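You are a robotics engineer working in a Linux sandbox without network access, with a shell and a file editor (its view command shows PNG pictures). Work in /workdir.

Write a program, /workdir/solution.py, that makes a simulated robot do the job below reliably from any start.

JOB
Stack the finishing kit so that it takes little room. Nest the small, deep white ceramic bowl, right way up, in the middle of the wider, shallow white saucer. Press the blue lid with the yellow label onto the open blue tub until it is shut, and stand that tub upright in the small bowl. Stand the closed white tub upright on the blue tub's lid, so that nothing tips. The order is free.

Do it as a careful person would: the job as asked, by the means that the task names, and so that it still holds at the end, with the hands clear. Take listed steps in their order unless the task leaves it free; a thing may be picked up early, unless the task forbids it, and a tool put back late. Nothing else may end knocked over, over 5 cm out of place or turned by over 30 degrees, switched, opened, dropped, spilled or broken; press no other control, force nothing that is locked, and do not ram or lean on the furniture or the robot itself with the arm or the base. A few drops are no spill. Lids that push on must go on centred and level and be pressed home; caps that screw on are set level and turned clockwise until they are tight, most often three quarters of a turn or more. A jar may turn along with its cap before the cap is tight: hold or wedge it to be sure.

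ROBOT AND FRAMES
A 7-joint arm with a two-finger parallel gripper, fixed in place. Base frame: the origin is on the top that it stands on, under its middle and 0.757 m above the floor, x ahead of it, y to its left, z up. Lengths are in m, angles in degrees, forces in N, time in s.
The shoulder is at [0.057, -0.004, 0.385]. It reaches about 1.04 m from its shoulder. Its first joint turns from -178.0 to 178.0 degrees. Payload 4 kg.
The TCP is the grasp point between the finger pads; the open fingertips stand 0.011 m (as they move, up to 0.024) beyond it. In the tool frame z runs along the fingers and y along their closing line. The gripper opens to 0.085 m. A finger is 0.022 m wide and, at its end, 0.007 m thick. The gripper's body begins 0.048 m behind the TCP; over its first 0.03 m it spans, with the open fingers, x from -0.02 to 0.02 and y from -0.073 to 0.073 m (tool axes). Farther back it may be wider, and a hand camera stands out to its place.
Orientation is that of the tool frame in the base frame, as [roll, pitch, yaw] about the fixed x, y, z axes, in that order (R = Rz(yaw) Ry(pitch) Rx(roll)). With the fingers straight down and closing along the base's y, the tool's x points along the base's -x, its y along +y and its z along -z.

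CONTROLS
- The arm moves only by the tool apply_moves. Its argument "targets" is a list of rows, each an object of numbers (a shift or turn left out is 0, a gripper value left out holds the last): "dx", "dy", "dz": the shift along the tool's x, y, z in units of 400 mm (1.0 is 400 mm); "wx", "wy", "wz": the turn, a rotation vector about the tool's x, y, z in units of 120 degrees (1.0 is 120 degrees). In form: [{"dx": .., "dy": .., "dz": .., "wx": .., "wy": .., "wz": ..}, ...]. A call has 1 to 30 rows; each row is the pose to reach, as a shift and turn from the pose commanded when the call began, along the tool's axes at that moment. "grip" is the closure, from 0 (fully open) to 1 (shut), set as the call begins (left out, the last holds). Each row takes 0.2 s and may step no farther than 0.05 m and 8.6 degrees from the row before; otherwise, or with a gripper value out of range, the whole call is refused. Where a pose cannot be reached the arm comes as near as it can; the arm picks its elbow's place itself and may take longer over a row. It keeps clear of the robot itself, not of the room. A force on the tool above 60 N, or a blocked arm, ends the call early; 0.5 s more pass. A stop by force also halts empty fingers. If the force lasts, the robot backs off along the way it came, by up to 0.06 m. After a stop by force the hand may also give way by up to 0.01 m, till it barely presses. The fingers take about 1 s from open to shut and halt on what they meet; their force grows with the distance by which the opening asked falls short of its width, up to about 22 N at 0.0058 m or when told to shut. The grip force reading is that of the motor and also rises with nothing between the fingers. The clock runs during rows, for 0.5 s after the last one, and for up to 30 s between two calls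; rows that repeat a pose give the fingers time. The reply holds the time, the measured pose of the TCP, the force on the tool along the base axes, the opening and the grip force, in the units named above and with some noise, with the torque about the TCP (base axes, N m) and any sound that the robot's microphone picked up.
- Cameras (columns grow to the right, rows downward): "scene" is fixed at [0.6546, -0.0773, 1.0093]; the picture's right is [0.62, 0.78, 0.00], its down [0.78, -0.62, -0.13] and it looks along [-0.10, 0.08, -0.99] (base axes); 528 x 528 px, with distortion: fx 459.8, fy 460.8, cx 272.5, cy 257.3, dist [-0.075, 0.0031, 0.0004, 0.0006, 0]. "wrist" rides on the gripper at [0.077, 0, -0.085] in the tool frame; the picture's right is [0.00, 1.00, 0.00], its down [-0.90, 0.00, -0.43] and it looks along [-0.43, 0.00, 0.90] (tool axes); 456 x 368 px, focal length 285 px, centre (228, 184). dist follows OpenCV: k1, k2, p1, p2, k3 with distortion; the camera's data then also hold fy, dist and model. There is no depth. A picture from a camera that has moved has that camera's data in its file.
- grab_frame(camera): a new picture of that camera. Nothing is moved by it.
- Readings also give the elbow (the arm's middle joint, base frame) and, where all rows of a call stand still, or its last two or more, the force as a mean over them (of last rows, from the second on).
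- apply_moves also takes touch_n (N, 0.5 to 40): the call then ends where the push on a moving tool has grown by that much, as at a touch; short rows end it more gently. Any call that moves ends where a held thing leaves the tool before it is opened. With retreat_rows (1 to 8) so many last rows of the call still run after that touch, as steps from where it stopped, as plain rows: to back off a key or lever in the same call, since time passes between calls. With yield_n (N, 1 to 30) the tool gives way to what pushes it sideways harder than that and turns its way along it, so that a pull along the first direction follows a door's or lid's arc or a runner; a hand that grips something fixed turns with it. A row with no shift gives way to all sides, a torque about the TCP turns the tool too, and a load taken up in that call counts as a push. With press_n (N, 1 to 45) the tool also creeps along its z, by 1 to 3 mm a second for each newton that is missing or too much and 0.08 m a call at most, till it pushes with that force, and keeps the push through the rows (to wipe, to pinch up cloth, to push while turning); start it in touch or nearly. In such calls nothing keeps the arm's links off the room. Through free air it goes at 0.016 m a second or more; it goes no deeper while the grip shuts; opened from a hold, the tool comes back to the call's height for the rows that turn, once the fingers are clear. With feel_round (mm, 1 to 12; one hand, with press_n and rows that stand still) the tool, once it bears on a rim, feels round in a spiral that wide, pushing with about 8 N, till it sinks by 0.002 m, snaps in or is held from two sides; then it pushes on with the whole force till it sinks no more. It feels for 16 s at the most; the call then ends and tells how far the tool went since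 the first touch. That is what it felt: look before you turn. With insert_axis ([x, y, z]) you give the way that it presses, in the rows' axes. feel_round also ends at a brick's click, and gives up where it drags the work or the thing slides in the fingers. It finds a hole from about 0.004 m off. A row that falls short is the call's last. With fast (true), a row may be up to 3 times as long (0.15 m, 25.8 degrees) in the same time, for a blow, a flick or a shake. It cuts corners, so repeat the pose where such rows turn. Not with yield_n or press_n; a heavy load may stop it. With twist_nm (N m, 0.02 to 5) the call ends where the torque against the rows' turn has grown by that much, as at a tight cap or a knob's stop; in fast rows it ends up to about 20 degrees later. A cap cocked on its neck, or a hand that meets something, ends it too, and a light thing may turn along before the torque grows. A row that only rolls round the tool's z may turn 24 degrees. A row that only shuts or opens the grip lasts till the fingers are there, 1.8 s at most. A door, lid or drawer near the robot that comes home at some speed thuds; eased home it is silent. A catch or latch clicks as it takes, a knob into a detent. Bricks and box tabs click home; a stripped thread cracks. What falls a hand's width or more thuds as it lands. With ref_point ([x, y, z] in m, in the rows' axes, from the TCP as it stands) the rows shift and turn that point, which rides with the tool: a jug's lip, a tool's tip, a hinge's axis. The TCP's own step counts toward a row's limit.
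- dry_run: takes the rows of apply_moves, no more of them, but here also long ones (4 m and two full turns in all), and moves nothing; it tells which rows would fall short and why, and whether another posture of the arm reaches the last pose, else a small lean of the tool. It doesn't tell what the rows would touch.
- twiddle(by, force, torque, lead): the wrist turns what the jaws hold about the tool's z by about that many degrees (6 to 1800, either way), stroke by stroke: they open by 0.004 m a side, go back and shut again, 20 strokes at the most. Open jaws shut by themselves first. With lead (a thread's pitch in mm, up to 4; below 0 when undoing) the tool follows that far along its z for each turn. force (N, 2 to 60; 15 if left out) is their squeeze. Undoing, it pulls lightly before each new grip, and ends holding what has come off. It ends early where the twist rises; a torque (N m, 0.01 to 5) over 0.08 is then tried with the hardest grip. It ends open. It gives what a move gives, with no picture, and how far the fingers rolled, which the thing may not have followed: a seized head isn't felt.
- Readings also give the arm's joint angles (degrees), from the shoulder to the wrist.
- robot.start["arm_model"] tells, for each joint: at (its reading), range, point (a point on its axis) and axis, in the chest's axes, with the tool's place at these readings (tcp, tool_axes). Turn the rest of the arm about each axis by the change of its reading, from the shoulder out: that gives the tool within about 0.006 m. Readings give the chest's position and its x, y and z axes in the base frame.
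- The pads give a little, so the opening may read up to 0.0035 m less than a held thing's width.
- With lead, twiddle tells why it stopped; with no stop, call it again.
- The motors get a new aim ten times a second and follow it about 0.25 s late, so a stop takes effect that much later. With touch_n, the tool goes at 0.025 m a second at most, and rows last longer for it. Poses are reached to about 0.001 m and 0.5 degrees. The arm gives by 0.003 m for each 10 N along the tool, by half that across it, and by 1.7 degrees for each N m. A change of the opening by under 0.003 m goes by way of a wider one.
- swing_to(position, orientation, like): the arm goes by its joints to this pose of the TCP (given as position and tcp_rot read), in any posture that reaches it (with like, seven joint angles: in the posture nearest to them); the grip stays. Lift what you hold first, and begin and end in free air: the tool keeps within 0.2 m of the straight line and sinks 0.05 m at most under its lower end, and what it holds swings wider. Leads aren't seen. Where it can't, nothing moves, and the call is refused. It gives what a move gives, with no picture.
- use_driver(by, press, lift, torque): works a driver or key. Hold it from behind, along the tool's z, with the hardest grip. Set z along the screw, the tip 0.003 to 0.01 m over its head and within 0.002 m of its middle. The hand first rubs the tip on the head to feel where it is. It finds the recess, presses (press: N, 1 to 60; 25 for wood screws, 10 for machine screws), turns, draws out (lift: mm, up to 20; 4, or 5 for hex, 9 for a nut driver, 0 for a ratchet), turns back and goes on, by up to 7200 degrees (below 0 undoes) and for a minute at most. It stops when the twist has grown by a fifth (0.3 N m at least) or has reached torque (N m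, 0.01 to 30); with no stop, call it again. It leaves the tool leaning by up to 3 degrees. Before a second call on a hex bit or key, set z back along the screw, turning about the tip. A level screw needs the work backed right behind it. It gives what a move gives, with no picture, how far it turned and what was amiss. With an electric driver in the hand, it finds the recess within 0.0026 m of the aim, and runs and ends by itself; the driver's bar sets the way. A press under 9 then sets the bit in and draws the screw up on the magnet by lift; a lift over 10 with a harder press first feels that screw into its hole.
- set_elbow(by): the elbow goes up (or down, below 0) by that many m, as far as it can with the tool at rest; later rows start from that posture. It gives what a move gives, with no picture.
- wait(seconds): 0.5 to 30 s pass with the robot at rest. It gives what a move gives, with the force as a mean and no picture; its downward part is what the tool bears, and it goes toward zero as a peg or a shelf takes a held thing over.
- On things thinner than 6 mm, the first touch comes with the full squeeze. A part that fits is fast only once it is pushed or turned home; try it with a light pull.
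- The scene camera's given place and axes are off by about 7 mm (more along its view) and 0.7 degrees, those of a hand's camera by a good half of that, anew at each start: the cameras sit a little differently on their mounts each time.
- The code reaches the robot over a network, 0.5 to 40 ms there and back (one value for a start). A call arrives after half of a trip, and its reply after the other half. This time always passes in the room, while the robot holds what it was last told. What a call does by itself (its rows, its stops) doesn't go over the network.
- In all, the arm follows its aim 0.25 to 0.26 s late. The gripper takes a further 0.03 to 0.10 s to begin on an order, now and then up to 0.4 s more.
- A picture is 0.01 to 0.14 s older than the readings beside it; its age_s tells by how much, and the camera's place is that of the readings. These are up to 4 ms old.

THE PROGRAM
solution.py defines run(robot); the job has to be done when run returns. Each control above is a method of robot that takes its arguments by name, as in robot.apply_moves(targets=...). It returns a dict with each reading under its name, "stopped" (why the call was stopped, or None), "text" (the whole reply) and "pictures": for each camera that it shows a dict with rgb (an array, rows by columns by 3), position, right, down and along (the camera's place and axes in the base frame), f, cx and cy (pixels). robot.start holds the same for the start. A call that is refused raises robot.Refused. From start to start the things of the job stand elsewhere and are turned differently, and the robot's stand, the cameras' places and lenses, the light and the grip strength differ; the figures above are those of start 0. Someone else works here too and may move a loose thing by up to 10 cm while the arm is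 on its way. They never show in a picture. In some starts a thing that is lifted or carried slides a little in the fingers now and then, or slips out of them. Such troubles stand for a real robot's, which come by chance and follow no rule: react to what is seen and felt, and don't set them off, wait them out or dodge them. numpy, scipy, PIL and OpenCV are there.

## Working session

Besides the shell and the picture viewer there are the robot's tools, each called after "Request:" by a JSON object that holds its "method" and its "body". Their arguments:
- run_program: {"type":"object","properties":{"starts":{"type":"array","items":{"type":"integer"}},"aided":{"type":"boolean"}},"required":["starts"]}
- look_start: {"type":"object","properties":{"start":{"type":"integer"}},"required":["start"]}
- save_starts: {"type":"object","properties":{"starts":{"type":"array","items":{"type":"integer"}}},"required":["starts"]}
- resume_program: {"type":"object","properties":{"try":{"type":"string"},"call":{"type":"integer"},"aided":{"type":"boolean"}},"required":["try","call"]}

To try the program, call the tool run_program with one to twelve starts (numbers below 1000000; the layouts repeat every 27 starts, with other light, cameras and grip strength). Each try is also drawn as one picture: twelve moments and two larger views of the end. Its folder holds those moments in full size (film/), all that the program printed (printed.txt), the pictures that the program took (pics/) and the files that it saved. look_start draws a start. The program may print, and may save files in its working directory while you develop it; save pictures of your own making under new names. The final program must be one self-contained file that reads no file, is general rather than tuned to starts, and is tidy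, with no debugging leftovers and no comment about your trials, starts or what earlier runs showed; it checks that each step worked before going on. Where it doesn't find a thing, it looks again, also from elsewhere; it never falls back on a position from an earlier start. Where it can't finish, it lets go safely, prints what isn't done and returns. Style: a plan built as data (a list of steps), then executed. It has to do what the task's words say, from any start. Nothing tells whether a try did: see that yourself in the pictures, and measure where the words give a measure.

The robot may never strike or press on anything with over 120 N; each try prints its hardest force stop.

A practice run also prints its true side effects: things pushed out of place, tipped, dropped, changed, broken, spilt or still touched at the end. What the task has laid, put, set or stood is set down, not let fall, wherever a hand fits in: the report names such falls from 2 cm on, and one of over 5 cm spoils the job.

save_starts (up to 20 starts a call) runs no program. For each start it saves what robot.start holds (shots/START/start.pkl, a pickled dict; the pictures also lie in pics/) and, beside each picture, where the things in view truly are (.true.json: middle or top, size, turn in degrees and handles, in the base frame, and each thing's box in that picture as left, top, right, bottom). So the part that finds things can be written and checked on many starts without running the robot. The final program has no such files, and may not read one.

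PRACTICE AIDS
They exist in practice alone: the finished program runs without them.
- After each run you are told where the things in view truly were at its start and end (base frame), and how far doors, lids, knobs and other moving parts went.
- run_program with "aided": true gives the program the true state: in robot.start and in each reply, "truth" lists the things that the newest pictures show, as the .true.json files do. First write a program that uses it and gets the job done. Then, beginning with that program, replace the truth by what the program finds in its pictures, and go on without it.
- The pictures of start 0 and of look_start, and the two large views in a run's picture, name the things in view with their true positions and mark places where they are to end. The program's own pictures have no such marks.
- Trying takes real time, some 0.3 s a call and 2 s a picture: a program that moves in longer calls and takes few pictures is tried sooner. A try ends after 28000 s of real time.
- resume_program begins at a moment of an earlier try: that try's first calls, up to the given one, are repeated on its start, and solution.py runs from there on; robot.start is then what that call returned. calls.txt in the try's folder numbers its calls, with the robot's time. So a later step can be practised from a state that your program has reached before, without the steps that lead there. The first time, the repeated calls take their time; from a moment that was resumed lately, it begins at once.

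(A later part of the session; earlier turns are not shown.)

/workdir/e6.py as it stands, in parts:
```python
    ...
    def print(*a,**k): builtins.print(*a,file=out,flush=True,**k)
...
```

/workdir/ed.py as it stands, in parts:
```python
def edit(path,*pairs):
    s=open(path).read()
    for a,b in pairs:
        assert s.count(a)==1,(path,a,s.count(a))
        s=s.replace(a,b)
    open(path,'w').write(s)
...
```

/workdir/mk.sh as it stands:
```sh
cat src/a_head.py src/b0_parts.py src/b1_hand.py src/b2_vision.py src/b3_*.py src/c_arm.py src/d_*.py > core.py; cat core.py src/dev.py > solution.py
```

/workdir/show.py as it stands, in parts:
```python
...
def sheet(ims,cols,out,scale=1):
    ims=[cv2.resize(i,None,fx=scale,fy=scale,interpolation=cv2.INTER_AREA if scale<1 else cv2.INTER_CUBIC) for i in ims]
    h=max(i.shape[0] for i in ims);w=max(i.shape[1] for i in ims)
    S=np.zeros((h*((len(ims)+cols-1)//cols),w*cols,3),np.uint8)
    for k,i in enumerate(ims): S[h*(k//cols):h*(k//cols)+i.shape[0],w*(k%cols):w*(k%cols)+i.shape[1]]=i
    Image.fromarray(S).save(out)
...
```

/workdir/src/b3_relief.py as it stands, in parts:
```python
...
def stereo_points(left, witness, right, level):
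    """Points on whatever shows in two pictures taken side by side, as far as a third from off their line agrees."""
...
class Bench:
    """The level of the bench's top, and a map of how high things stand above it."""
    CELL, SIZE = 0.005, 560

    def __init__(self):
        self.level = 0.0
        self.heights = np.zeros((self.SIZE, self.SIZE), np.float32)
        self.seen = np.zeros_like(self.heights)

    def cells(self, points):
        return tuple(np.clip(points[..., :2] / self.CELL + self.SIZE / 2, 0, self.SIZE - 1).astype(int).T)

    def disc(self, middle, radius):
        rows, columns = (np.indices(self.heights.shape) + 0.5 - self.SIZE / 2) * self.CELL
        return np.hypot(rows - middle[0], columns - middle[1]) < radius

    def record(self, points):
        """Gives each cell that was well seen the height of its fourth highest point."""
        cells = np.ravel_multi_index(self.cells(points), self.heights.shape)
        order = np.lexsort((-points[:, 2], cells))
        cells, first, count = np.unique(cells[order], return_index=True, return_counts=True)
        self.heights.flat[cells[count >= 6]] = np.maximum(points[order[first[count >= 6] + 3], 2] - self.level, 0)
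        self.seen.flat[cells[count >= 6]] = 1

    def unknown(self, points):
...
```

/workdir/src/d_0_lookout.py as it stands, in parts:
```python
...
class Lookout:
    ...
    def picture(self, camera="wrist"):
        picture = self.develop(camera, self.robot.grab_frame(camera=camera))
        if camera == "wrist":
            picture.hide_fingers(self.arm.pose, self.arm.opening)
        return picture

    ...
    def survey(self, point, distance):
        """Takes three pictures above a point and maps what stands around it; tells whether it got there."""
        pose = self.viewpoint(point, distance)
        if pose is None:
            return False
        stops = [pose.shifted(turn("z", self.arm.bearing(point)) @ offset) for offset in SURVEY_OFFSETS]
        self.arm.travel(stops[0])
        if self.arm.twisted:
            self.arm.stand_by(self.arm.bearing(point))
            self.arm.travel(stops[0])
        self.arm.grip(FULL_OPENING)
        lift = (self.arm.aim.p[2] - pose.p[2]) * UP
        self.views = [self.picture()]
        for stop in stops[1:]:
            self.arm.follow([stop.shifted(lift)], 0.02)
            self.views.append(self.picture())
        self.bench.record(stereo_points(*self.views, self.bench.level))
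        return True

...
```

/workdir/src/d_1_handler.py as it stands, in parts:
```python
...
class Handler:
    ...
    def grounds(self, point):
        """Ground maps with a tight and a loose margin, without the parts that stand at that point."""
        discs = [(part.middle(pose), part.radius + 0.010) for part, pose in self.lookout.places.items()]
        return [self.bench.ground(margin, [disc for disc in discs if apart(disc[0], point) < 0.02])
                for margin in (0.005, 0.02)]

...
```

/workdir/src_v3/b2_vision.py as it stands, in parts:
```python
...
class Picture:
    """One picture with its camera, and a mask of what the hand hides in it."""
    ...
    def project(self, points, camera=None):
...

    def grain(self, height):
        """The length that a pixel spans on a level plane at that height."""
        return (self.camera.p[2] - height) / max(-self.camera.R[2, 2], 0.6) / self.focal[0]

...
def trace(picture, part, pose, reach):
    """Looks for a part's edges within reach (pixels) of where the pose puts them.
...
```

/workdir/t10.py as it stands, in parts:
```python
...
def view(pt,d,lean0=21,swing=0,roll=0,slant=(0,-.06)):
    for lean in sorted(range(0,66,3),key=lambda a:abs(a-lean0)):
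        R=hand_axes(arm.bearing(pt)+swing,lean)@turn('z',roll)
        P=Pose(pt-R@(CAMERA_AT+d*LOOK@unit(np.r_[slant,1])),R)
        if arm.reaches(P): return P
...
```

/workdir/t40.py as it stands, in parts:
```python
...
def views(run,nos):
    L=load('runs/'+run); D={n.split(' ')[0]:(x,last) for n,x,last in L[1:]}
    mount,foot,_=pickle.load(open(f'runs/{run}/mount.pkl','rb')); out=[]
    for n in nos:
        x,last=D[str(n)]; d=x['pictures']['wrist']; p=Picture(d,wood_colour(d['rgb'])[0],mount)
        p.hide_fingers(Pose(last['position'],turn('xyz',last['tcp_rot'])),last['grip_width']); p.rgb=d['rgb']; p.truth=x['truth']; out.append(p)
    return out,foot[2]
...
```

View /workdir/v/a.png

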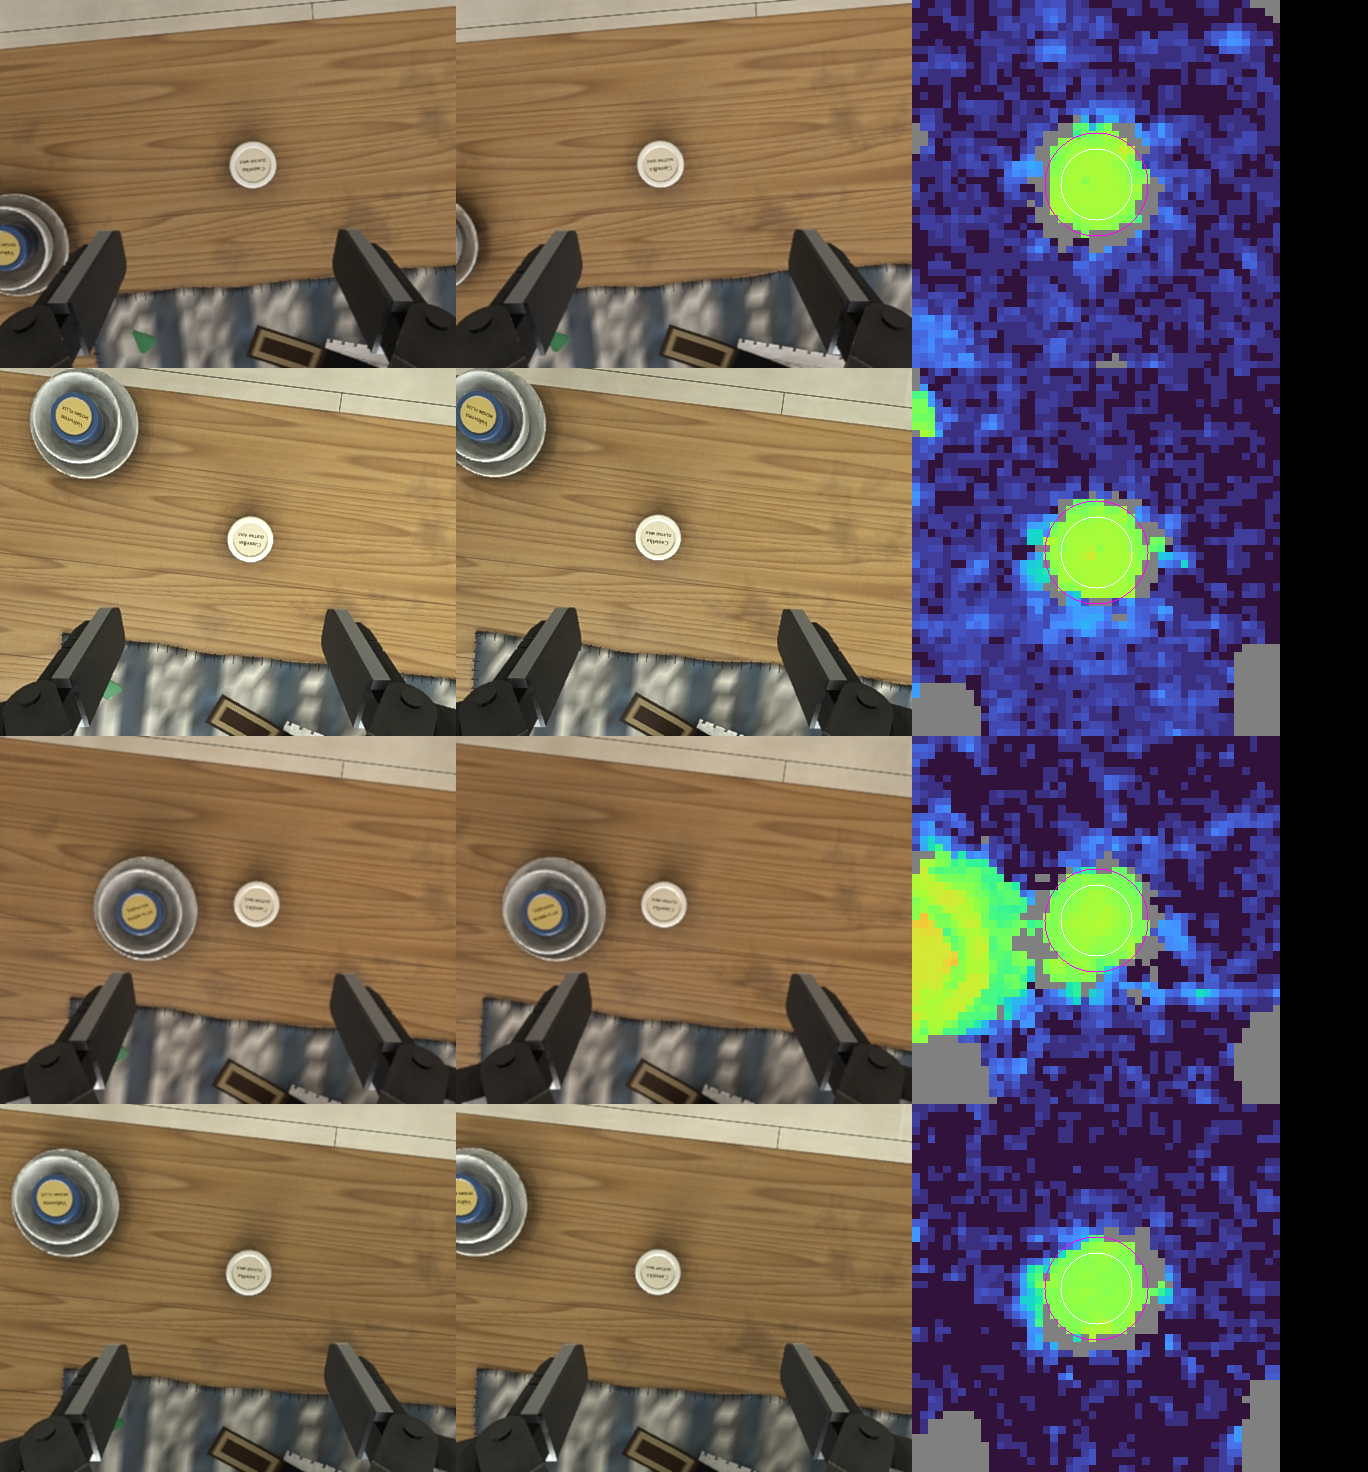

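```bash
cd /workdir && cp -r src src_v4 && cat > e7.py <<'E'
from ed import *
edit('src/b2_vision.py',('''    def grain(self, height):
''','''    def shows(self, points):
        """Which of some points lie well inside the part of the picture that is in clear view."""
        inner = ndimage.minimum_filter(self.clear, 21, mode="constant")
        return ndimage.map_coordinates(inner, self.project(points).T[::-1], order=0) > 0

    def grain(self, height):
'''))
edit('src/b3_relief.py',('''    CELL, SIZE = 0.005, 560
''','''    CELL, SIZE = 0.005, 560
    HALO = 0.02  # how far beyond its true outline a thing may show in the map
'''),('''    def record(self, points):
        """Gives each cell that was well seen the height of its fourth highest point."""
        cells = np.ravel_multi_index(self.cells(points), self.heights.shape)
        order = np.lexsort((-points[:, 2], cells))
        cells, first, count = np.unique(cells[order], return_index=True, return_counts=True)
        self.heights.flat[cells[count >= 6]] = np.maximum(points[order[first[count >= 6] + 3], 2] - self.level, 0)
        self.seen.flat[cells[count >= 6]] = 1
''','''    def record(self, pictures):
        """Gives each well seen cell the height of its fourth highest point, but keeps tops that are out of view."""
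        points = stereo_points(*pictures, self.level)
        cells = np.ravel_multi_index(self.cells(points), self.heights.shape)
        order = np.lexsort((-points[:, 2], cells))
        cells, first, count = np.unique(cells[order], return_index=True, return_counts=True)
        cells, tops = cells[count >= 6], points[order[first[count >= 6] + 3]]
        old_tops = np.column_stack([tops[:, :2], self.level + self.heights.flat[cells]])
        in_view = np.all([picture.shows(old_tops) for picture in pictures], axis=0)
        self.heights.flat[cells] = np.maximum(tops[:, 2] - self.level, np.where(in_view, 0, self.heights.flat[cells]))
        self.seen.flat[cells] = 1
'''))
edit('src/d_0_lookout.py',('self.bench.record(stereo_points(*self.views, self.bench.level))','self.bench.record(self.views)'))
edit('src/d_1_handler.py',('part.radius + 0.010) for part, pose','part.radius + Bench.HALO) for part, pose'))
E
python3 e7.py && sh mk.sh && cat > t45.py <<'E'
from t40 import *
import glob,core
def case(run):
    nos=[int(l.split()[0]) for l in open(f'runs/{run}/trace.txt') if 'pic wrist survey' in l]
    V,level=views(run,nos); out=[]
    T={t['name']:t for v in V[::-1] for t in v.truth if 'dauber' in t['name']}
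    ims=[]
    for keep in (0,1):
        b=Bench(); b.level=level; tr={n:[] for n in T}
        for v in V: v.shows=(lambda p,v=v: Picture.shows(v,p)) if keep else (lambda p: np.ones(len(p),bool))
        for k in range(0,len(V),3):
            b.record(V[k:k+3])
            for n,t in T.items(): tr[n].append(int(1000*b.heights[b.disc(t['centre'],.012)].max()))
        out.append(f"{run} {keep} brown {tr['brown flux dauber']} cells>12mm {(b.heights>.012).sum()}")
        h=b.heights[280+40:280+240,280-150:280+150][::-1,::-1]
        ims.append(cv2.resize(cv2.applyColorMap((np.clip(h/.1,0,1)**.6*255).astype(np.uint8),cv2.COLORMAP_TURBO)[...,::-1],None,fx=2,fy=2,interpolation=cv2.INTER_NEAREST))
    print('\n'.join(out),flush=True); return ims
if __name__=='__main__':
    from multiprocessing import Pool
    sheet(sum(Pool(2).map(case,['029_start69','029_start218','029_start242'],1),[]),2,'v/a.png')
E
OMP_NUM_THREADS=1 OPENBLAS_NUM_THREADS=1 python3 t45.py
```

```text
029_start218 0 brown [70, 70, 67, 68, 68, 68, 68, 69, 75, 69, 72, 71, 71, 71, 71, 71, 71, 71] cells>12mm 1619
029_start218 1 brown [70, 70, 67, 68, 68, 68, 68, 69, 75, 69, 72, 71, 71, 71, 71, 71, 71, 71] cells>12mm 1781
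029_start69 0 brown [72, 67, 68, 66, 69, 69, 72, 70, 70, 70, 70, 66, 68, 68, 68, 66, 13, 13, 13, 13, 15, 57] cells>12mm 1998
029_start69 1 brown [72, 72, 68, 66, 69, 69, 72, 70, 70, 70, 70, 70, 69, 69, 69, 69, 69, 69, 69, 69, 69, 69] cells>12mm 2309
029_start242 0 brown [67, 69, 76, 76, 64, 64, 64, 68, 71, 70, 70, 66, 66, 66, 66, 66, 66, 66] cells>12mm 2194
029_start242 1 brown [67, 69, 76, 76, 76, 76, 76, 68, 71, 71, 71, 71, 71, 71, 71, 71, 71, 71] cells>12mm 2491
```

View /workdir/v/a.png

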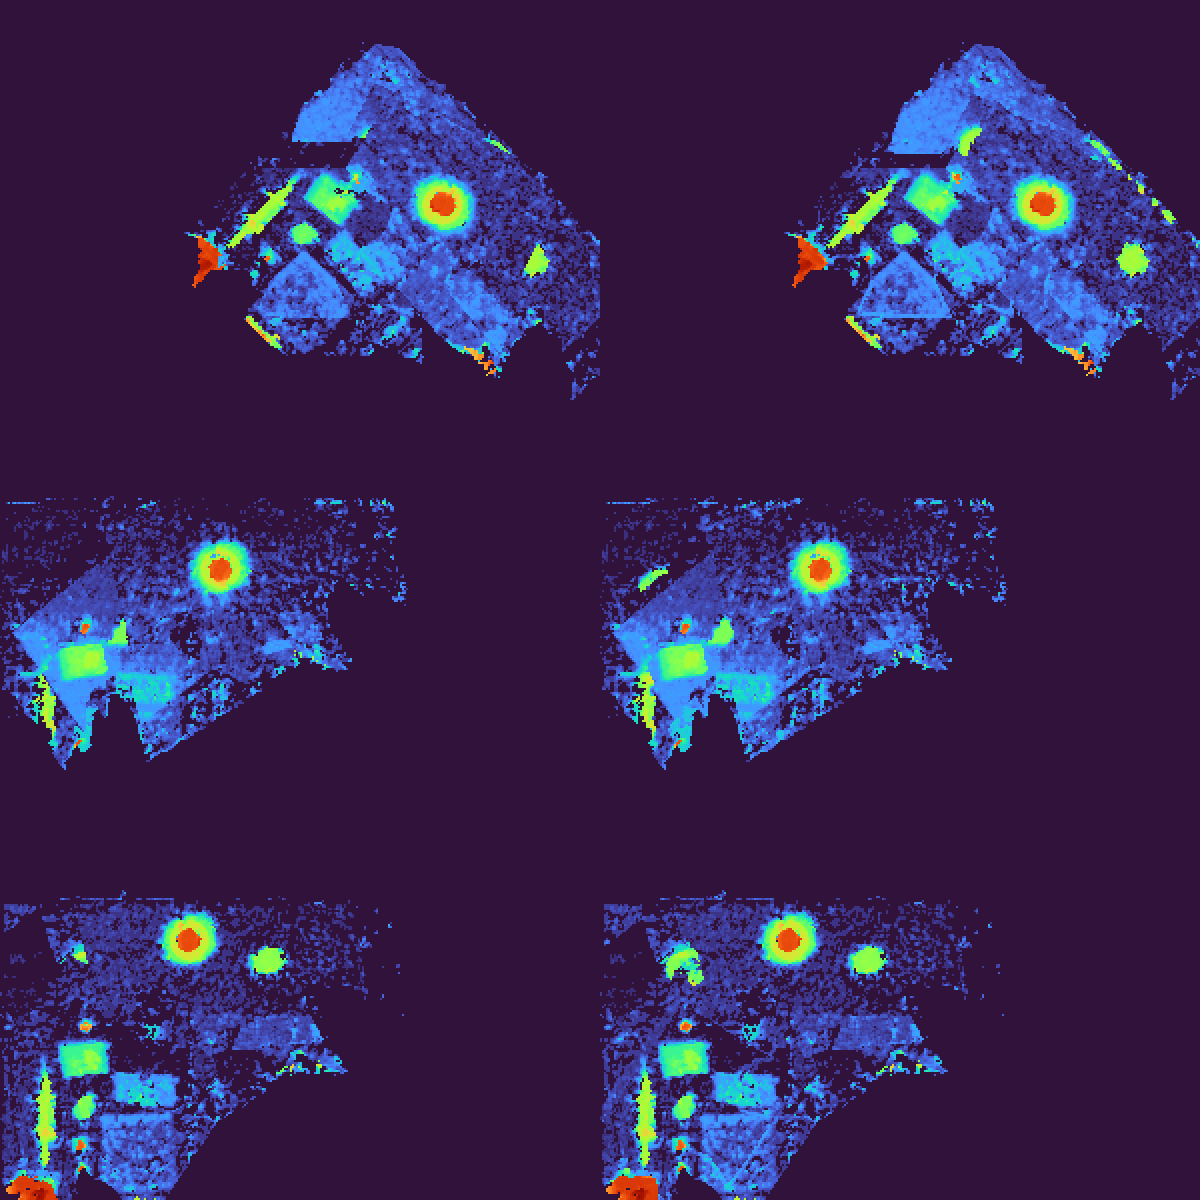

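```bash
cd /workdir && awk 'length>120' core.py; python3 -m pyflakes core.py 2>&1 | head; grep -h "LOWER" runs/0[12]*/out.txt | grep -E "\(0\.0(27|42)" | sed 's/.*LOWER//; s/off seat.*snap/snap/' | sort | uniq -c | sort -rn | head; grep -h PRINT runs/02*/out.txt | sed 's/.*PRINT//' | sort | uniq -c | sort -rn | head -20; grep -n "#" core.py | grep -v "^.*# ---" | cut -c1-170
```

```text
python3.13: No module named pyflakes
     69  True (0.027, 18, 0.001) snap True
      1  True (np.float64(0.042828129357164464), 2) snap False
      1  True (np.float64(0.042813451364305734), 2) snap True
      1  True (np.float64(0.04276343749817101), 2) snap False
      1  True (np.float64(0.042748681475121134), 2) snap False
      1  True (np.float64(0.04266355270548769), 2) snap False
      1  True (np.float64(0.042531616182122894), 2) snap False
      1  True (np.float64(0.04237866174287068), 2) snap False
      1  True (np.float64(0.042353162760814134), 2) snap False
      1  True (np.float64(0.04228455949745181), 2) snap False
      4  Trying again: the saucer is not where it was.
      1  Trying again: the small bowl is not where it was.
      1  Trying again: a move ended early (stopped in row 7: the held thing left the tool; the commanded pose is now the measured one).
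      1  Trying again: a move ended early (stopped in row 6: the held thing left the tool; the commanded pose is now the measured one).
      1  Not done: stand the white tub on the blue tub.
      1  Not done: stand the blue tub in the bowl.
      1  Not done: press the lid onto the blue tub.
      1  Not done: nest the small bowl in the saucer.
88:# Shades are mixes of a pixel's (lightness, blue over red, green over red), as logarithms relative to the bench's wood.
90:# Hues are its (blue over green, green over red) in the same terms.
101:    wall: int = 0  # +1 or -1: an outer or inner wall of the same colour hides a ring where that wall is in view
114:    edges: tuple  # the first one is used in the search
115:    face: tuple  # the hue that shows within that edge
116:    body: tuple = ()  # the drum under its lid, which shows well only when it is toppled
117:    skin: tuple = ()  # the hue that it then shows
198:    depth: float  # how far they reach below its top
199:    band: float  # the height of the band that they bear on
200:    width: float  # the opening when it is held
201:    wide: float  # the opening with which they come
204:    sway: float = 1.0  # by how many degrees it may be expected to tilt between the pads
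270:        self.clear[-14:] = 0  # the palm
298:TOPPLED = 25  # the tilt from which a part has to be turned upright before it can be used
305:    support: float  # the share of the edge in view that was found
306:    in_view: float  # the share of the edge that was in view
557:    HALO = 0.02  # how far beyond its true outline a thing may show in the map
608:LEAST_SPAN, EASY_SPAN, FULL_SPAN = 0.27, 0.722, 0.7335  # from the shoulder to the wrist
689:        # A wrist that passes through straight throws the elbow aside and down, so such moves go in short stages.
699:        # A stop leaves the commanded pose only roughly known, so the readings pull it in bit by bit.
779:# Views for calibrating the hand camera: distance, lean, tilt to the side, roll, the lid's place in the picture.
783:CALIBRATION_DROOP = 25  # with a straighter wrist, going from one view to the next would swing the elbow far aside
784:SURVEY_OFFSETS = ((0.0, 0.025, 0.0), (-0.02, 0.007, 0.0), (0.0, -0.025, 0.0))  # ahead, left, up
785:NEAR, FAR = 0.29, 0.42  # the distances from which to measure a part, and from which to search for it
925:HOVER = 0.035  # how far back along the fingers the hand stops for a first close look
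926:CARRY = 0.012  # how high a held part passes over other things
934:    origin: Pose  # where it was taken from
935:    held: Pose  # its frame in the tool's frame
936:    first_seen: Pose  # that frame as the camera saw it before the lift, to tell slides from the camera's own errors
1029:        self.bad_grips.append(grip_pose(0))  # until it has proved good
1192:    seat: float  # how far its foot ends above the foot of that other part
1193:    height: float  # and how far above the bench
1194:    within: Part = None  # the part in whose middle it must show afterwards
1195:    leeway: float = 0.004  # how far off that middle it may be
1196:    slack: float = 0.005  # how far off its seat the first touch may come
1197:    press: tuple = ()  # the forces to try in turn until it snaps home
1198:    makes: Part = None  # what the two parts are from then on
1280:    except Exception as reason:  # whatever ends the work, the hand still has to let go safely
```

```bash
cd /workdir && grep -l "Not done" runs/02*/out.txt; grep -H PRINT runs/02[67]*/out.txt | cut -c1-200; python3 - <<'E'
import ast,re
src=open('/workdir/core.py').read(); t=ast.parse(src)
names=[n.name for n in ast.walk(t) if isinstance(n,(ast.FunctionDef,ast.ClassDef))]+[x.id for n in t.body if isinstance(n,ast.Assign) for tg in n.targets for x in ast.walk(tg) if isinstance(x,ast.Name)]
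print('used once:',[n for n in names if len(re.findall(r'\b'+n+r'\b',src))<2])
E
cp core.py solution.py
```

```text
runs/026_start242/out.txt
runs/026_start242/out.txt:   # 45 PRINT Not done: nest the small bowl in the saucer.
runs/026_start242/out.txt:   # 45 PRINT Not done: press the lid onto the blue tub.
runs/026_start242/out.txt:   # 45 PRINT Not done: stand the blue tub in the bowl.
runs/026_start242/out.txt:   # 45 PRINT Not done: stand the white tub on the blue tub.
used once: ['run', '__matmul__']
```

Request:
{"method": "run_program", "body": {"starts": [270,271,272,273,274,275,276,277,278,279,280,281]}}

```text
start 270: the program ran to its end; ended at 356 s after 217 calls; force stops 0; side effects: none; picture: runs/030_start270/film.png
truly, at the start (base frame, m): dip dish middle [0.84, -0.078, 0.015], turned -100.0 degrees; trinket dish middle [0.636, -0.077, 0.012], turned -90.0 degrees; flux tub middle [0.761, 0.231, 0.011], turned 107.0 degrees; wax tub middle [0.48, 0.0, 0.014], turned 0.0 degrees; flux tub lid middle [0.77, 0.17, 0.005], turned 0.0 degrees; wax tub lid middle [0.48, 0.0, 0.026], turned 0.0 degrees
truly, at the end (base frame, m): dip dish middle [0.637, -0.078, 0.023], turned -121.0 degrees; trinket dish middle [0.636, -0.077, 0.012], turned -90.0 degrees; wax tub lid middle [0.638, -0.078, 0.067], turned -8.0 degrees; guitar pick middle [0.621, 0.188, 0.004], turned 40.0 degrees
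truly, parts that move: bass tailpiece stud turns from -720 (shut) to 720 (open) degrees: -0 at the start, -0 to -0 on the way, -0 at the end; tailpiece slides from -3 (shut) to 3 (open) mm: 0 at the start, 0 to 0 on the way, 0 at the end; amplifier gain knob turns from 0 (shut) to 270 (open) degrees: 135 at the start, 135 to 135 on the way, 135 at the end; treble tailpiece stud turns from -720 (shut) to 720 (open) degrees: -0 at the start, -0 to -0 on the way, -0 at the end; guitar volume knob turns from 0 (shut) to 300 (open) degrees: 300 at the start, 300 to 300 on the way, 300 at the end

start 271: the program ran to its end; ended at 385 s after 238 calls; force stops 0; side effects: none; picture: runs/030_start271/film.png
truly, at the start (base frame, m): dip dish middle [0.756, 0.231, 0.012], turned -7.0 degrees; trinket dish middle [0.894, 0.177, 0.009], turned 86.0 degrees; flux tub middle [0.459, 0.518, 0.008], turned -158.0 degrees; flux tub lid middle [0.63, 0.37, 0.002], turned 90.0 degrees; amplifier gain knob middle [0.146, 0.4, 0.196], turned to 135.0 degrees (shut 0.0, open 270.0); input jack plug middle [0.148, 0.348, 0.196], turned 90.0 degrees; practice amplifier middle [0.12, 0.44, 0.093], turned 90.0 degrees; microfibre cloth middle [0.322, 0.407, 0.0]; white wax dauber middle [0.28, 0.545, 0.032], turned 90.0 degrees; grey oil dauber middle [0.34, 0.55, 0.032], turned 90.0 degrees; rosewood offcut middle [0.48, 0.39, 0.001], turned 86.0 degrees; soldering iron middle [0.382, 0.635, 0.031], turned 90.0 degrees; soldering iron rest middle [0.402, 0.635, 0.017], turned 90.0 degrees; guitar jack plug middle [0.326, 0.205, 0.007], turned 90.0 degrees; soldering station middle [0.19, 0.665, 0.035], turned 90.0 degrees; wiring jig middle [0.55, 0.54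, 0.015], turned 98.0 degrees
truly, at the end (base frame, m): dip dish middle [0.894, 0.178, 0.02], turned -4.0 degrees; trinket dish middle [0.894, 0.177, 0.009], turned 86.0 degrees; wax tub middle [0.895, 0.179, 0.052], turned 95.0 degrees; flux tub lid middle [0.895, 0.179, 0.033], turned 69.0 degrees; wax tub lid middle [0.895, 0.179, 0.064], turned 95.0 degrees; guitar pick middle [0.612, 0.222, 0.001], turned 130.0 degrees
truly, parts that move: amplifier gain knob turns from 0 (shut) to 270 (open) degrees: 135 at the start, 135 to 135 on the way, 135 at the end; bass tailpiece stud turns from -720 (shut) to 720 (open) degrees: -0 at the start, -0 to -0 on the way, -0 at the end; tailpiece slides from -3 (shut) to 3 (open) mm: 0 at the start, 0 to 0 on the way, 0 at the end; treble tailpiece stud turns from -720 (shut) to 720 (open) degrees: -0 at the start, -0 to -0 on the way, -0 at the end; soldering heat knob turns from 0 (shut) to 270 (open) degrees: 0 at the start, 0 to 0 on the way, 0 at the end; soldering power switch turns from -18 (shut) to 18 (open) degrees: -18 at the start, -18 to -18 on the way, -18 at the end

start 272: the program ran to its end; ended at 367 s after 221 calls; force stops 0; side effects: none; picture: runs/030_start272/film.png
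truly, at the start (base frame, m): dip dish middle [0.728, 0.599, 0.012], turned 117.0 degrees; trinket dish middle [0.781, 0.196, 0.009], turned -79.0 degrees; flux tub middle [0.615, 0.438, 0.008], turned 113.0 degrees; flux tub lid middle [0.63, 0.37, 0.002], turned 90.0 degrees; input jack plug middle [0.148, 0.348, 0.196], turned 90.0 degrees; amplifier gain knob middle [0.146, 0.4, 0.196], turned to 135.0 degrees (shut 0.0, open 270.0); microfibre cloth middle [0.322, 0.407, 0.0]; rosewood offcut middle [0.48, 0.39, 0.001], turned 86.0 degrees; grey oil dauber middle [0.34, 0.55, 0.032], turned 90.0 degrees; white wax dauber middle [0.28, 0.545, 0.032], turned 90.0 degrees; practice amplifier middle [0.12, 0.44, 0.093], turned 90.0 degrees; guitar jack plug middle [0.326, 0.205, 0.007], turned 90.0 degrees; soldering iron middle [0.382, 0.635, 0.031], turned 90.0 degrees; wiring jig middle [0.55, 0.54, 0.015], turned 98.0 degrees; soldering heat knob middle [0.216, 0.647, 0.08], turned to 0.0 degrees (shut 0.0, open 270.0); soldering iron rest middle [0.403, 0.635, 0.017], turned 90.0 degrees
truly, at the end (base frame, m): dip dish middle [0.782, 0.195, 0.02], turned 101.0 degrees; trinket dish middle [0.781, 0.196, 0.009], turned -79.0 degrees; flux tub lid middle [0.782, 0.195, 0.033], turned 31.0 degrees; wax tub lid middle [0.781, 0.196, 0.064], turned 59.0 degrees; guitar pick middle [0.612, 0.221, 0.001], turned 130.0 degrees; rosewood offcut middle [0.48, 0.39, 0.001], turned 86.0 degrees; bass tailpiece stud middle [0.402, -0.052, 0.076], turned to -0.0 degrees (shut -720.0, open 720.0)
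truly, parts that move: amplifier gain knob turns from 0 (shut) to 270 (open) degrees: 135 at the start, 135 to 135 on the way, 135 at the end; soldering heat knob turns from 0 (shut) to 270 (open) degrees: 0 at the start, 0 to 0 on the way, 0 at the end; bass tailpiece stud turns from -720 (shut) to 720 (open) degrees: -0 at the start, -0 to -0 on the way, -0 at the end; tailpiece slides from -3 (shut) to 3 (open) mm: 0 at the start, 0 to 0 on the way, 0 at the end; treble tailpiece stud turns from -720 (shut) to 720 (open) degrees: -0 at the start, -0 to -0 on the way, -0 at the end

start 273: the program ran to its end; ended at 482 s after 293 calls; force stops 0; side effects: none; picture: runs/030_start273/film.png
truly, at the start (base frame, m): dip dish middle [0.817, 0.012, 0.015], turned -136.0 degrees; trinket dish middle [0.546, -0.102, 0.012], turned 9.0 degrees; flux tub middle [0.789, 0.211, 0.011], turned 39.0 degrees; wax tub middle [0.43, 0.0, 0.014], turned 0.0 degrees; flux tub lid middle [0.72, 0.17, 0.005], turned 0.0 degrees; wax tub lid middle [0.43, 0.0, 0.026], turned 0.0 degrees
truly, at the end (base frame, m): dip dish middle [0.547, -0.101, 0.023], turned -160.0 degrees; trinket dish middle [0.546, -0.102, 0.012], turned 9.0 degrees; flux tub lid middle [0.546, -0.101, 0.036], turned -25.0 degrees; wax tub lid middle [0.547, -0.101, 0.067], turned -12.0 degrees; guitar pick middle [0.571, 0.188, 0.004], turned 40.0 degrees
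truly, parts that move: bass tailpiece stud turns from -720 (shut) to 720 (open) degrees: -0 at the start, -0 to -0 on the way, -0 at the end; tailpiece slides from -3 (shut) to 3 (open) mm: 0 at the start, 0 to 0 on the way, 0 at the end
Trying again: a move ended early (stopped in row 5: the held thing left the tool; the commanded pose is now the measured one).
Trying again: a move ended early (stopped in row 6: the held thing left the tool; the commanded pose is now the measured one).

start 274: the program ran to its end; ended at 349 s after 214 calls; force stops 0; side effects: none; picture: runs/030_start274/film.png
truly, at the start (base frame, m): dip dish middle [1.029, -0.002, 0.015], turned 118.0 degrees; trinket dish middle [0.687, -0.095, 0.012], turned -13.0 degrees; flux tub middle [0.702, 0.233, 0.011], turned -5.0 degrees; wax tub middle [0.48, 0.0, 0.014], turned 0.0 degrees; flux tub lid middle [0.77, 0.17, 0.005], turned 0.0 degrees; bass tailpiece stud middle [0.348, 0.398, 0.079], turned to -0.0 degrees (shut -720.0, open 720.0); tailpiece middle [0.352, 0.44, 0.076], slid to 0.0 (shut -0.003, open 0.003); treble tailpiece stud middle [0.355, 0.482, 0.079], turned to -0.0 degrees (shut -720.0, open 720.0); guitar volume knob middle [0.376, 0.52, 0.078], turned to 300.0 degrees (shut 0.0, open 300.0); electric guitar middle [0.008, 0.467, 0.047], turned -5.0 degrees; guitar tone knob middle [0.353, 0.565, 0.074], turned to 300.0 degrees (shut 0.0, open 300.0); guitar bass-cut knob middle [0.413, 0.559, 0.071], turned to 0.0 degrees (shut 0.0, open 300.0); guitar strap middle [0.248, 0.309, 0.009]; notched straightedge middle [0.212, 0.279, 0.004], turned -15.0 degrees; capo middle [0.093, 0.277, 0.011], turned -15.0 degrees; capo lever middle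 [0.092, 0.273, 0.01], turned to -0.0 degrees (shut 0.0, open 25.0)
truly, at the end (base frame, m): dip dish middle [0.686, -0.096, 0.023], turned 122.0 degrees; trinket dish middle [0.687, -0.095, 0.012], turned -13.0 degrees; wax tub lid middle [0.688, -0.095, 0.067], turned -9.0 degrees; guitar pick middle [0.621, 0.188, 0.004], turned 40.0 degrees
truly, parts that move: bass tailpiece stud turns from -720 (shut) to 720 (open) degrees: -0 at the start, -0 to -0 on the way, -0 at the end; tailpiece slides from -3 (shut) to 3 (open) mm: 0 at the start, 0 to 0 on the way, 0 at the end; treble tailpiece stud turns from -720 (shut) to 720 (open) degrees: -0 at the start, -0 to -0 on the way, -0 at the end; guitar volume knob turns from 0 (shut) to 300 (open) degrees: 300 at the start, 300 to 300 on the way, 300 at the end; guitar tone knob turns from 0 (shut) to 300 (open) degrees: 300 at the start, 300 to 300 on the way, 300 at the end; guitar bass-cut knob turns from 0 (shut) to 300 (open) degrees: 0 at the start, 0 to 0 on the way, 0 at the end; capo lever turns from 0 (shut) to 25 (open) degrees: -0 at the start, -0 to -0 on the way, -0 at the end; amplifier gain knob turns from 0 (shut) to 270 (open) degrees: 135 at the start, 135 to 135 on the way, 135 at the end

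start 275: the program ran to its end; ended at 390 s after 248 calls; force stops 0; side effects: none; picture: runs/030_start275/film.png
truly, at the start (base frame, m): dip dish middle [0.977, -0.071, 0.015], turned -93.0 degrees; trinket dish middle [0.598, -0.011, 0.012], turned 71.0 degrees; flux tub middle [0.736, 0.166, 0.011], turned 93.0 degrees; flux tub lid middle [0.67, 0.17, 0.005], turned 0.0 degrees; tailpiece middle [0.252, 0.44, 0.076], slid to 0.0 (shut -0.003, open 0.003); guitar volume knob middle [0.276, 0.52, 0.078], turned to 300.0 degrees (shut 0.0, open 300.0); guitar bass-cut knob middle [0.313, 0.559, 0.071], turned to 0.0 degrees (shut 0.0, open 300.0); guitar jack plug middle [0.505, 0.474, 0.01], turned 0.0 degrees; guitar tone knob middle [0.253, 0.565, 0.074], turned to 300.0 degrees (shut 0.0, open 300.0); electric guitar middle [-0.092, 0.467, 0.047], turned -5.0 degrees; guitar pick middle [0.521, 0.188, 0.004], turned 40.0 degrees; guitar strap middle [0.148, 0.309, 0.009]; guitar lead middle [0.501, 0.671, 0.044]; notched straightedge middle [0.112, 0.279, 0.004], turned -15.0 degrees; rosewood offcut middle [0.69, 0.32, 0.004], turned -4.0 degrees; microfibre cloth middle [0.707, 0.478, 0.003]
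truly, at the end (base frame, m): dip dish middle [0.6, -0.011, 0.023], turned -78.0 degrees; trinket dish middle [0.598, -0.011, 0.012], turned 71.0 degrees; flux tub lid middle [0.6, -0.012, 0.036], turned -17.0 degrees; wax tub lid middle [0.601, -0.012, 0.067], turned 18.0 degrees; guitar pick middle [0.521, 0.188, 0.004], turned 40.0 degrees; brown flux dauber middle [0.835, 0.165, 0.035], turned 0.0 degrees
truly, parts that move: tailpiece slides from -3 (shut) to 3 (open) mm: 0 at the start, 0 to 0 on the way, 0 at the end; guitar volume knob turns from 0 (shut) to 300 (open) degrees: 300 at the start, 300 to 300 on the way, 300 at the end; guitar bass-cut knob turns from 0 (shut) to 300 (open) degrees: 0 at the start, 0 to 0 on the way, 0 at the end; guitar tone knob turns from 0 (shut) to 300 (open) degrees: 300 at the start, 300 to 300 on the way, 300 at the end
Trying again: a move ended early (stopped in row 6: the held thing left the tool; the commanded pose is now the measured one).

start 276: the program ran to its end; ended at 354 s after 220 calls; force stops 0; side effects: none; picture: runs/030_start276/film.png
truly, at the start (base frame, m): dip dish middle [0.948, -0.08, 0.015], turned -107.0 degrees; trinket dish middle [0.555, 0.031, 0.012], turned -56.0 degrees; flux tub middle [0.734, 0.23, 0.011], turned -9.0 degrees; wax tub middle [0.38, 0.0, 0.014], turned 0.0 degrees; flux tub lid middle [0.67, 0.17, 0.005], turned 0.0 degrees; guitar pick middle [0.521, 0.188, 0.004], turned 40.0 degrees; wax tub lid middle [0.38, 0.0, 0.026], turned 0.0 degrees; rosewood offcut middle [0.69, 0.32, 0.004], turned -4.0 degrees; bass tailpiece stud middle [0.248, 0.398, 0.079], turned to -0.0 degrees (shut -720.0, open 720.0); guitar jack plug middle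 [0.505, 0.474, 0.01], turned 0.0 degrees; tailpiece middle [0.252, 0.44, 0.076], slid to 0.0 (shut -0.003, open 0.003); treble tailpiece stud middle [0.255, 0.482, 0.079], turned to -0.0 degrees (shut -720.0, open 720.0); brown flux dauber middle [0.835, 0.165, 0.035], turned 0.0 degrees; guitar volume knob middle [0.276, 0.52, 0.078], turned to 300.0 degrees (shut 0.0, open 300.0); wiring jig middle [0.84, 0.25, 0.018], turned 8.0 degrees; guitar strap middle [0.148, 0.309, 0.009]
truly, at the end (base frame, m): dip dish middle [0.555, 0.029, 0.023], turned -91.0 degrees; trinket dish middle [0.555, 0.031, 0.012], turned -56.0 degrees; flux tub lid middle [0.555, 0.029, 0.036], turned -11.0 degrees; wax tub lid middle [0.556, 0.029, 0.067], turned 13.0 degrees; guitar pick middle [0.521, 0.188, 0.004], turned 40.0 degrees; brown flux dauber middle [0.835, 0.165, 0.035], turned 0.0 degrees; rosewood offcut middle [0.69, 0.32, 0.004], turned -4.0 degrees
truly, parts that move: bass tailpiece stud turns from -720 (shut) to 720 (open) degrees: -0 at the start, -0 to -0 on the way, -0 at the end; tailpiece slides from -3 (shut) to 3 (open) mm: 0 at the start, 0 to 0 on the way, 0 at the end; treble tailpiece stud turns from -720 (shut) to 720 (open) degrees: -0 at the start, -0 to -0 on the way, -0 at the end; guitar volume knob turns from 0 (shut) to 300 (open) degrees: 300 at the start, 300 to 300 on the way, 300 at the end; amplifier gain knob turns from 0 (shut) to 270 (open) degrees: 135 at the start, 135 to 135 on the way, 135 at the end

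start 277: the program ran to its end; ended at 387 s after 238 calls; force stops 0; side effects: none; picture: runs/030_start277/film.png
truly, at the start (base frame, m): dip dish middle [0.732, 0.553, 0.012], turned 87.0 degrees; trinket dish middle [0.897, 0.26, 0.009], turned 114.0 degrees; flux tub middle [0.451, 0.521, 0.008], turned 69.0 degrees; wax tub middle [0.8, 0.08, 0.011], turned 90.0 degrees; flux tub lid middle [0.63, 0.37, 0.002], turned 90.0 degrees; rosewood offcut middle [0.48, 0.39, 0.001], turned 86.0 degrees; guitar pick middle [0.612, 0.221, 0.001], turned 130.0 degrees; microfibre cloth middle [0.322, 0.407, 0.0]; input jack plug middle [0.148, 0.348, 0.196], turned 90.0 degrees; wiring jig middle [0.55, 0.54, 0.015], turned 98.0 degrees; brown flux dauber middle [0.635, 0.535, 0.032], turned 90.0 degrees; amplifier gain knob middle [0.146, 0.4, 0.196], turned to 135.0 degrees (shut 0.0, open 270.0); grey oil dauber middle [0.34, 0.55, 0.032], turned 90.0 degrees; amplifier volume knob middle [0.146, 0.462, 0.196], turned to 135.0 degrees (shut 0.0, open 270.0); white wax dauber middle [0.28, 0.545, 0.032], turned 90.0 degrees; soldering iron middle [0.382, 0.635, 0.031], turned 90.0 degrees
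truly, at the end (base frame, m): dip dish middle [0.898, 0.261, 0.02], turned 65.0 degrees; trinket dish middle [0.897, 0.26, 0.009], turned 114.0 degrees; flux tub lid middle [0.898, 0.261, 0.033], turned 74.0 degrees; wax tub lid middle [0.899, 0.261, 0.064], turned 101.0 degrees; guitar pick middle [0.612, 0.221, 0.001], turned 130.0 degrees; brown flux dauber middle [0.635, 0.535, 0.032], turned 90.0 degrees
truly, parts that move: amplifier gain knob turns from 0 (shut) to 270 (open) degrees: 135 at the start, 135 to 135 on the way, 135 at the end; amplifier volume knob turns from 0 (shut) to 270 (open) degrees: 135 at the start, 135 to 135 on the way, 135 at the end; bass tailpiece stud turns from -720 (shut) to 720 (open) degrees: -0 at the start, -0 to -0 on the way, -0 at the end; tailpiece slides from -3 (shut) to 3 (open) mm: 0 at the start, 0 to 0 on the way, 0 at the end; treble tailpiece stud turns from -720 (shut) to 720 (open) degrees: -0 at the start, -0 to -0 on the way, -0 at the end; soldering heat knob turns from 0 (shut) to 270 (open) degrees: 0 at the start, 0 to 0 on the way, 0 at the end

start 278: the program ran to its end; ended at 388 s after 236 calls; force stops 0; side effects: none; picture: runs/030_start278/film.png
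truly, at the start (base frame, m): dip dish middle [0.79, 0.404, 0.012], turned -104.0 degrees; trinket dish middle [0.721, 0.219, 0.009], turned 123.0 degrees; flux tub middle [0.439, 0.538, 0.008], turned 152.0 degrees; wax tub middle [0.8, 0.08, 0.011], turned 90.0 degrees; flux tub lid middle [0.63, 0.37, 0.002], turned 90.0 degrees; bass tailpiece stud middle [0.402, -0.052, 0.076], turned to -0.0 degrees (shut -720.0, open 720.0); tailpiece middle [0.36, -0.048, 0.073], slid to 0.0 (shut -0.003, open 0.003); treble tailpiece stud middle [0.318, -0.045, 0.076], turned to -0.0 degrees (shut -720.0, open 720.0); guitar strap middle [0.491, -0.152, 0.006]; notched straightedge middle [0.521, -0.188, 0.001], turned 75.0 degrees; electric guitar middle [0.333, -0.392, 0.044], turned 85.0 degrees; guitar volume knob middle [0.28, -0.023, 0.075], turned to 300.0 degrees (shut 0.0, open 300.0); guitar bass-cut knob middle [0.241, 0.013, 0.068], turned to 0.0 degrees (shut 0.0, open 300.0); guitar tone knob middle [0.235, -0.047, 0.071], turned to 300.0 degrees (shut 0.0, open 300.0); wax tub lid middle [0.8, 0.08, 0.023], turned 90.0 degrees; guitar pick middle [0.612, 0.222, 0.001], turned 130.0 degrees
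truly, at the end (base frame, m): dip dish middle [0.721, 0.219, 0.02], turned -122.0 degrees; trinket dish middle [0.721, 0.219, 0.009], turned 123.0 degrees; flux tub lid middle [0.722, 0.219, 0.033], turned 75.0 degrees; wax tub lid middle [0.721, 0.219, 0.064], turned 102.0 degrees; guitar pick middle [0.612, 0.222, 0.001], turned 130.0 degrees; rosewood offcut middle [0.48, 0.39, 0.001], turned 86.0 degrees; bass tailpiece stud middle [0.402, -0.052, 0.076], turned to -0.0 degrees (shut -720.0, open 720.0); brown flux dauber middle [0.635, 0.535, 0.032], turned 90.0 degrees; guitar jack plug middle [0.326, 0.205, 0.007], turned 90.0 degrees; tailpiece middle [0.36, -0.048, 0.073], slid to 0.0 (shut -0.003, open 0.003)
truly, parts that move: bass tailpiece stud turns from -720 (shut) to 720 (open) degrees: -0 at the start, -0 to -0 on the way, -0 at the end; tailpiece slides from -3 (shut) to 3 (open) mm: 0 at the start, 0 to 0 on the way, 0 at the end; treble tailpiece stud turns from -720 (shut) to 720 (open) degrees: -0 at the start, -0 to -0 on the way, -0 at the end; guitar volume knob turns from 0 (shut) to 300 (open) degrees: 300 at the start, 300 to 300 on the way, 300 at the end; guitar bass-cut knob turns from 0 (shut) to 300 (open) degrees: 0 at the start, 0 to 0 on the way, 0 at the end; guitar tone knob turns from 0 (shut) to 300 (open) degrees: 300 at the start, 300 to 300 on the way, 300 at the end; amplifier gain knob turns from 0 (shut) to 270 (open) degrees: 135 at the start, 135 to 135 on the way, 135 at the end; amplifier volume knob turns from 0 (shut) to 270 (open) degrees: 135 at the start, 135 to 135 on the way, 135 at the end
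Trying again: a move ended early (stopped in row 6: the held thing left the tool; the commanded pose is now the measured one).

start 279: the program ran to its end; ended at 348 s after 212 calls; force stops 0; side effects: none; picture: runs/030_start279/film.png
truly, at the start (base frame, m): dip dish middle [0.818, -0.006, 0.015], turned 86.0 degrees; trinket dish middle [0.69, -0.093, 0.012], turned 108.0 degrees; flux tub middle [0.881, 0.236, 0.011], turned -89.0 degrees; wax tub middle [0.53, 0.0, 0.014], turned 0.0 degrees; flux tub lid middle [0.82, 0.17, 0.005], turned 0.0 degrees; bass tailpiece stud middle [0.398, 0.398, 0.079], turned to -0.0 degrees (shut -720.0, open 720.0); tailpiece middle [0.402, 0.44, 0.076], slid to 0.0 (shut -0.003, open 0.003); wax tub lid middle [0.53, 0.0, 0.026], turned 0.0 degrees; guitar strap middle [0.298, 0.309, 0.009]; notched straightedge middle [0.262, 0.279, 0.004], turned -15.0 degrees; guitar pick middle [0.671, 0.188, 0.004], turned 40.0 degrees; treble tailpiece stud middle [0.405, 0.482, 0.079], turned to -0.0 degrees (shut -720.0, open 720.0); electric guitar middle [0.058, 0.467, 0.047], turned -5.0 degrees; guitar volume knob middle [0.426, 0.52, 0.078], turned to 300.0 degrees (shut 0.0, open 300.0); capo lever middle [0.142, 0.273, 0.01], turned to -0.0 degrees (shut 0.0, open 25.0); guitar bass-cut knob middle [0.463, 0.559, 0.071], turned to 0.0 degrees (shut 0.0, open 300.0)
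truly, at the end (base frame, m): dip dish middle [0.693, -0.092, 0.023], turned 70.0 degrees; trinket dish middle [0.69, -0.093, 0.012], turned 108.0 degrees; flux tub lid middle [0.692, -0.092, 0.036], turned -20.0 degrees; wax tub lid middle [0.693, -0.091, 0.067], turned -8.0 degrees; guitar pick middle [0.671, 0.188, 0.004], turned 40.0 degrees
truly, parts that move: bass tailpiece stud turns from -720 (shut) to 720 (open) degrees: -0 at the start, -0 to -0 on the way, -0 at the end; tailpiece slides from -3 (shut) to 3 (open) mm: 0 at the start, 0 to 0 on the way, 0 at the end; treble tailpiece stud turns from -720 (shut) to 720 (open) degrees: -0 at the start, -0 to -0 on the way, -0 at the end; guitar volume knob turns from 0 (shut) to 300 (open) degrees: 300 at the start, 300 to 300 on the way, 300 at the end; capo lever turns from 0 (shut) to 25 (open) degrees: -0 at the start, -0 to -0 on the way, -0 at the end; guitar bass-cut knob turns from 0 (shut) to 300 (open) degrees: 0 at the start, 0 to 0 on the way, 0 at the end; amplifier gain knob turns from 0 (shut) to 270 (open) degrees: 135 at the start, 135 to 135 on the way, 135 at the end; amplifier volume knob turns from 0 (shut) to 270 (open) degrees: 135 at the start, 135 to 135 on the way, 135 at the end

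start 280: the program ran to its end; ended at 352 s after 218 calls; force stops 0; side effects: none; picture: runs/030_start280/film.png
truly, at the start (base frame, m): dip dish middle [0.91, -0.091, 0.015], turned -49.0 degrees; trinket dish middle [0.677, -0.023, 0.012], turned 77.0 degrees; flux tub middle [0.693, 0.23, 0.011], turned 169.0 degrees; wax tub middle [0.38, 0.0, 0.014], turned 0.0 degrees; flux tub lid middle [0.67, 0.17, 0.005], turned 0.0 degrees; wax tub lid middle [0.38, 0.0, 0.026], turned 0.0 degrees
truly, at the end (base frame, m): dip dish middle [0.677, -0.024, 0.023], turned -55.0 degrees; trinket dish middle [0.677, -0.023, 0.012], turned 77.0 degrees; flux tub lid middle [0.677, -0.024, 0.036], turned -37.0 degrees; wax tub lid middle [0.677, -0.023, 0.067], turned 18.0 degrees; brown flux dauber middle [0.835, 0.165, 0.035], turned 0.0 degrees; guitar pick middle [0.521, 0.188, 0.004], turned 40.0 degrees; wiring jig middle [0.84, 0.25, 0.018], turned 8.0 degrees; rosewood offcut middle [0.69, 0.32, 0.004], turned -4.0 degrees
truly, parts that move: bass tailpiece stud turns from -720 (shut) to 720 (open) degrees: -0 at the start, -0 to -0 on the way, -0 at the end

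start 281: the program ran to its end; ended at 360 s after 221 calls; force stops 0; side effects: none; picture: runs/030_start281/film.png
truly, at the start (base frame, m): dip dish middle [0.975, 0.016, 0.015], turned 178.0 degrees; trinket dish middle [0.512, -0.029, 0.012], turned 129.0 degrees; flux tub middle [0.618, 0.238, 0.011], turned -84.0 degrees; flux tub lid middle [0.67, 0.17, 0.005], turned 0.0 degrees; bass tailpiece stud middle [0.248, 0.398, 0.079], turned to -0.0 degrees (shut -720.0, open 720.0); tailpiece middle [0.252, 0.44, 0.076], slid to 0.0 (shut -0.003, open 0.003); treble tailpiece stud middle [0.255, 0.482, 0.079], turned to -0.0 degrees (shut -720.0, open 720.0); guitar volume knob middle [0.276, 0.52, 0.078], turned to 300.0 degrees (shut 0.0, open 300.0); guitar bass-cut knob middle [0.313, 0.559, 0.071], turned to 0.0 degrees (shut 0.0, open 300.0); guitar tone knob middle [0.253, 0.565, 0.074], turned to 300.0 degrees (shut 0.0, open 300.0); guitar jack plug middle [0.505, 0.474, 0.01], turned 0.0 degrees; electric guitar middle [-0.092, 0.467, 0.047], turned -5.0 degrees; guitar strap middle [0.148, 0.309, 0.009]; guitar lead middle [0.501, 0.671, 0.044]; input jack plug middle [0.648, 0.652, 0.199], turned 0.0 degrees; guitar pick middle [0.521, 0.188, 0.004], turned 40.0 degrees
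truly, at the end (base frame, m): dip dish middle [0.512, -0.026, 0.023], turned 153.0 degrees; trinket dish middle [0.512, -0.029, 0.012], turned 129.0 degrees; flux tub lid middle [0.512, -0.027, 0.036], turned 2.0 degrees; wax tub lid middle [0.513, -0.027, 0.067], turned 16.0 degrees; guitar pick middle [0.521, 0.188, 0.004], turned 40.0 degrees
truly, parts that move: bass tailpiece stud turns from -720 (shut) to 720 (open) degrees: -0 at the start, -0 to -0 on the way, -0 at the end; tailpiece slides from -3 (shut) to 3 (open) mm: 0 at the start, 0 to 0 on the way, 0 at the end; treble tailpiece stud turns from -720 (shut) to 720 (open) degrees: -0 at the start, -0 to -0 on the way, -0 at the end; guitar volume knob turns from 0 (shut) to 300 (open) degrees: 300 at the start, 300 to 300 on the way, 300 at the end; guitar bass-cut knob turns from 0 (shut) to 300 (open) degrees: 0 at the start, 0 to 0 on the way, 0 at the end; guitar tone knob turns from 0 (shut) to 300 (open) degrees: 300 at the start, 300 to 300 on the way, 300 at the end; amplifier gain knob turns from 0 (shut) to 270 (open) degrees: 135 at the start, 135 to 135 on the way, 135 at the end
```

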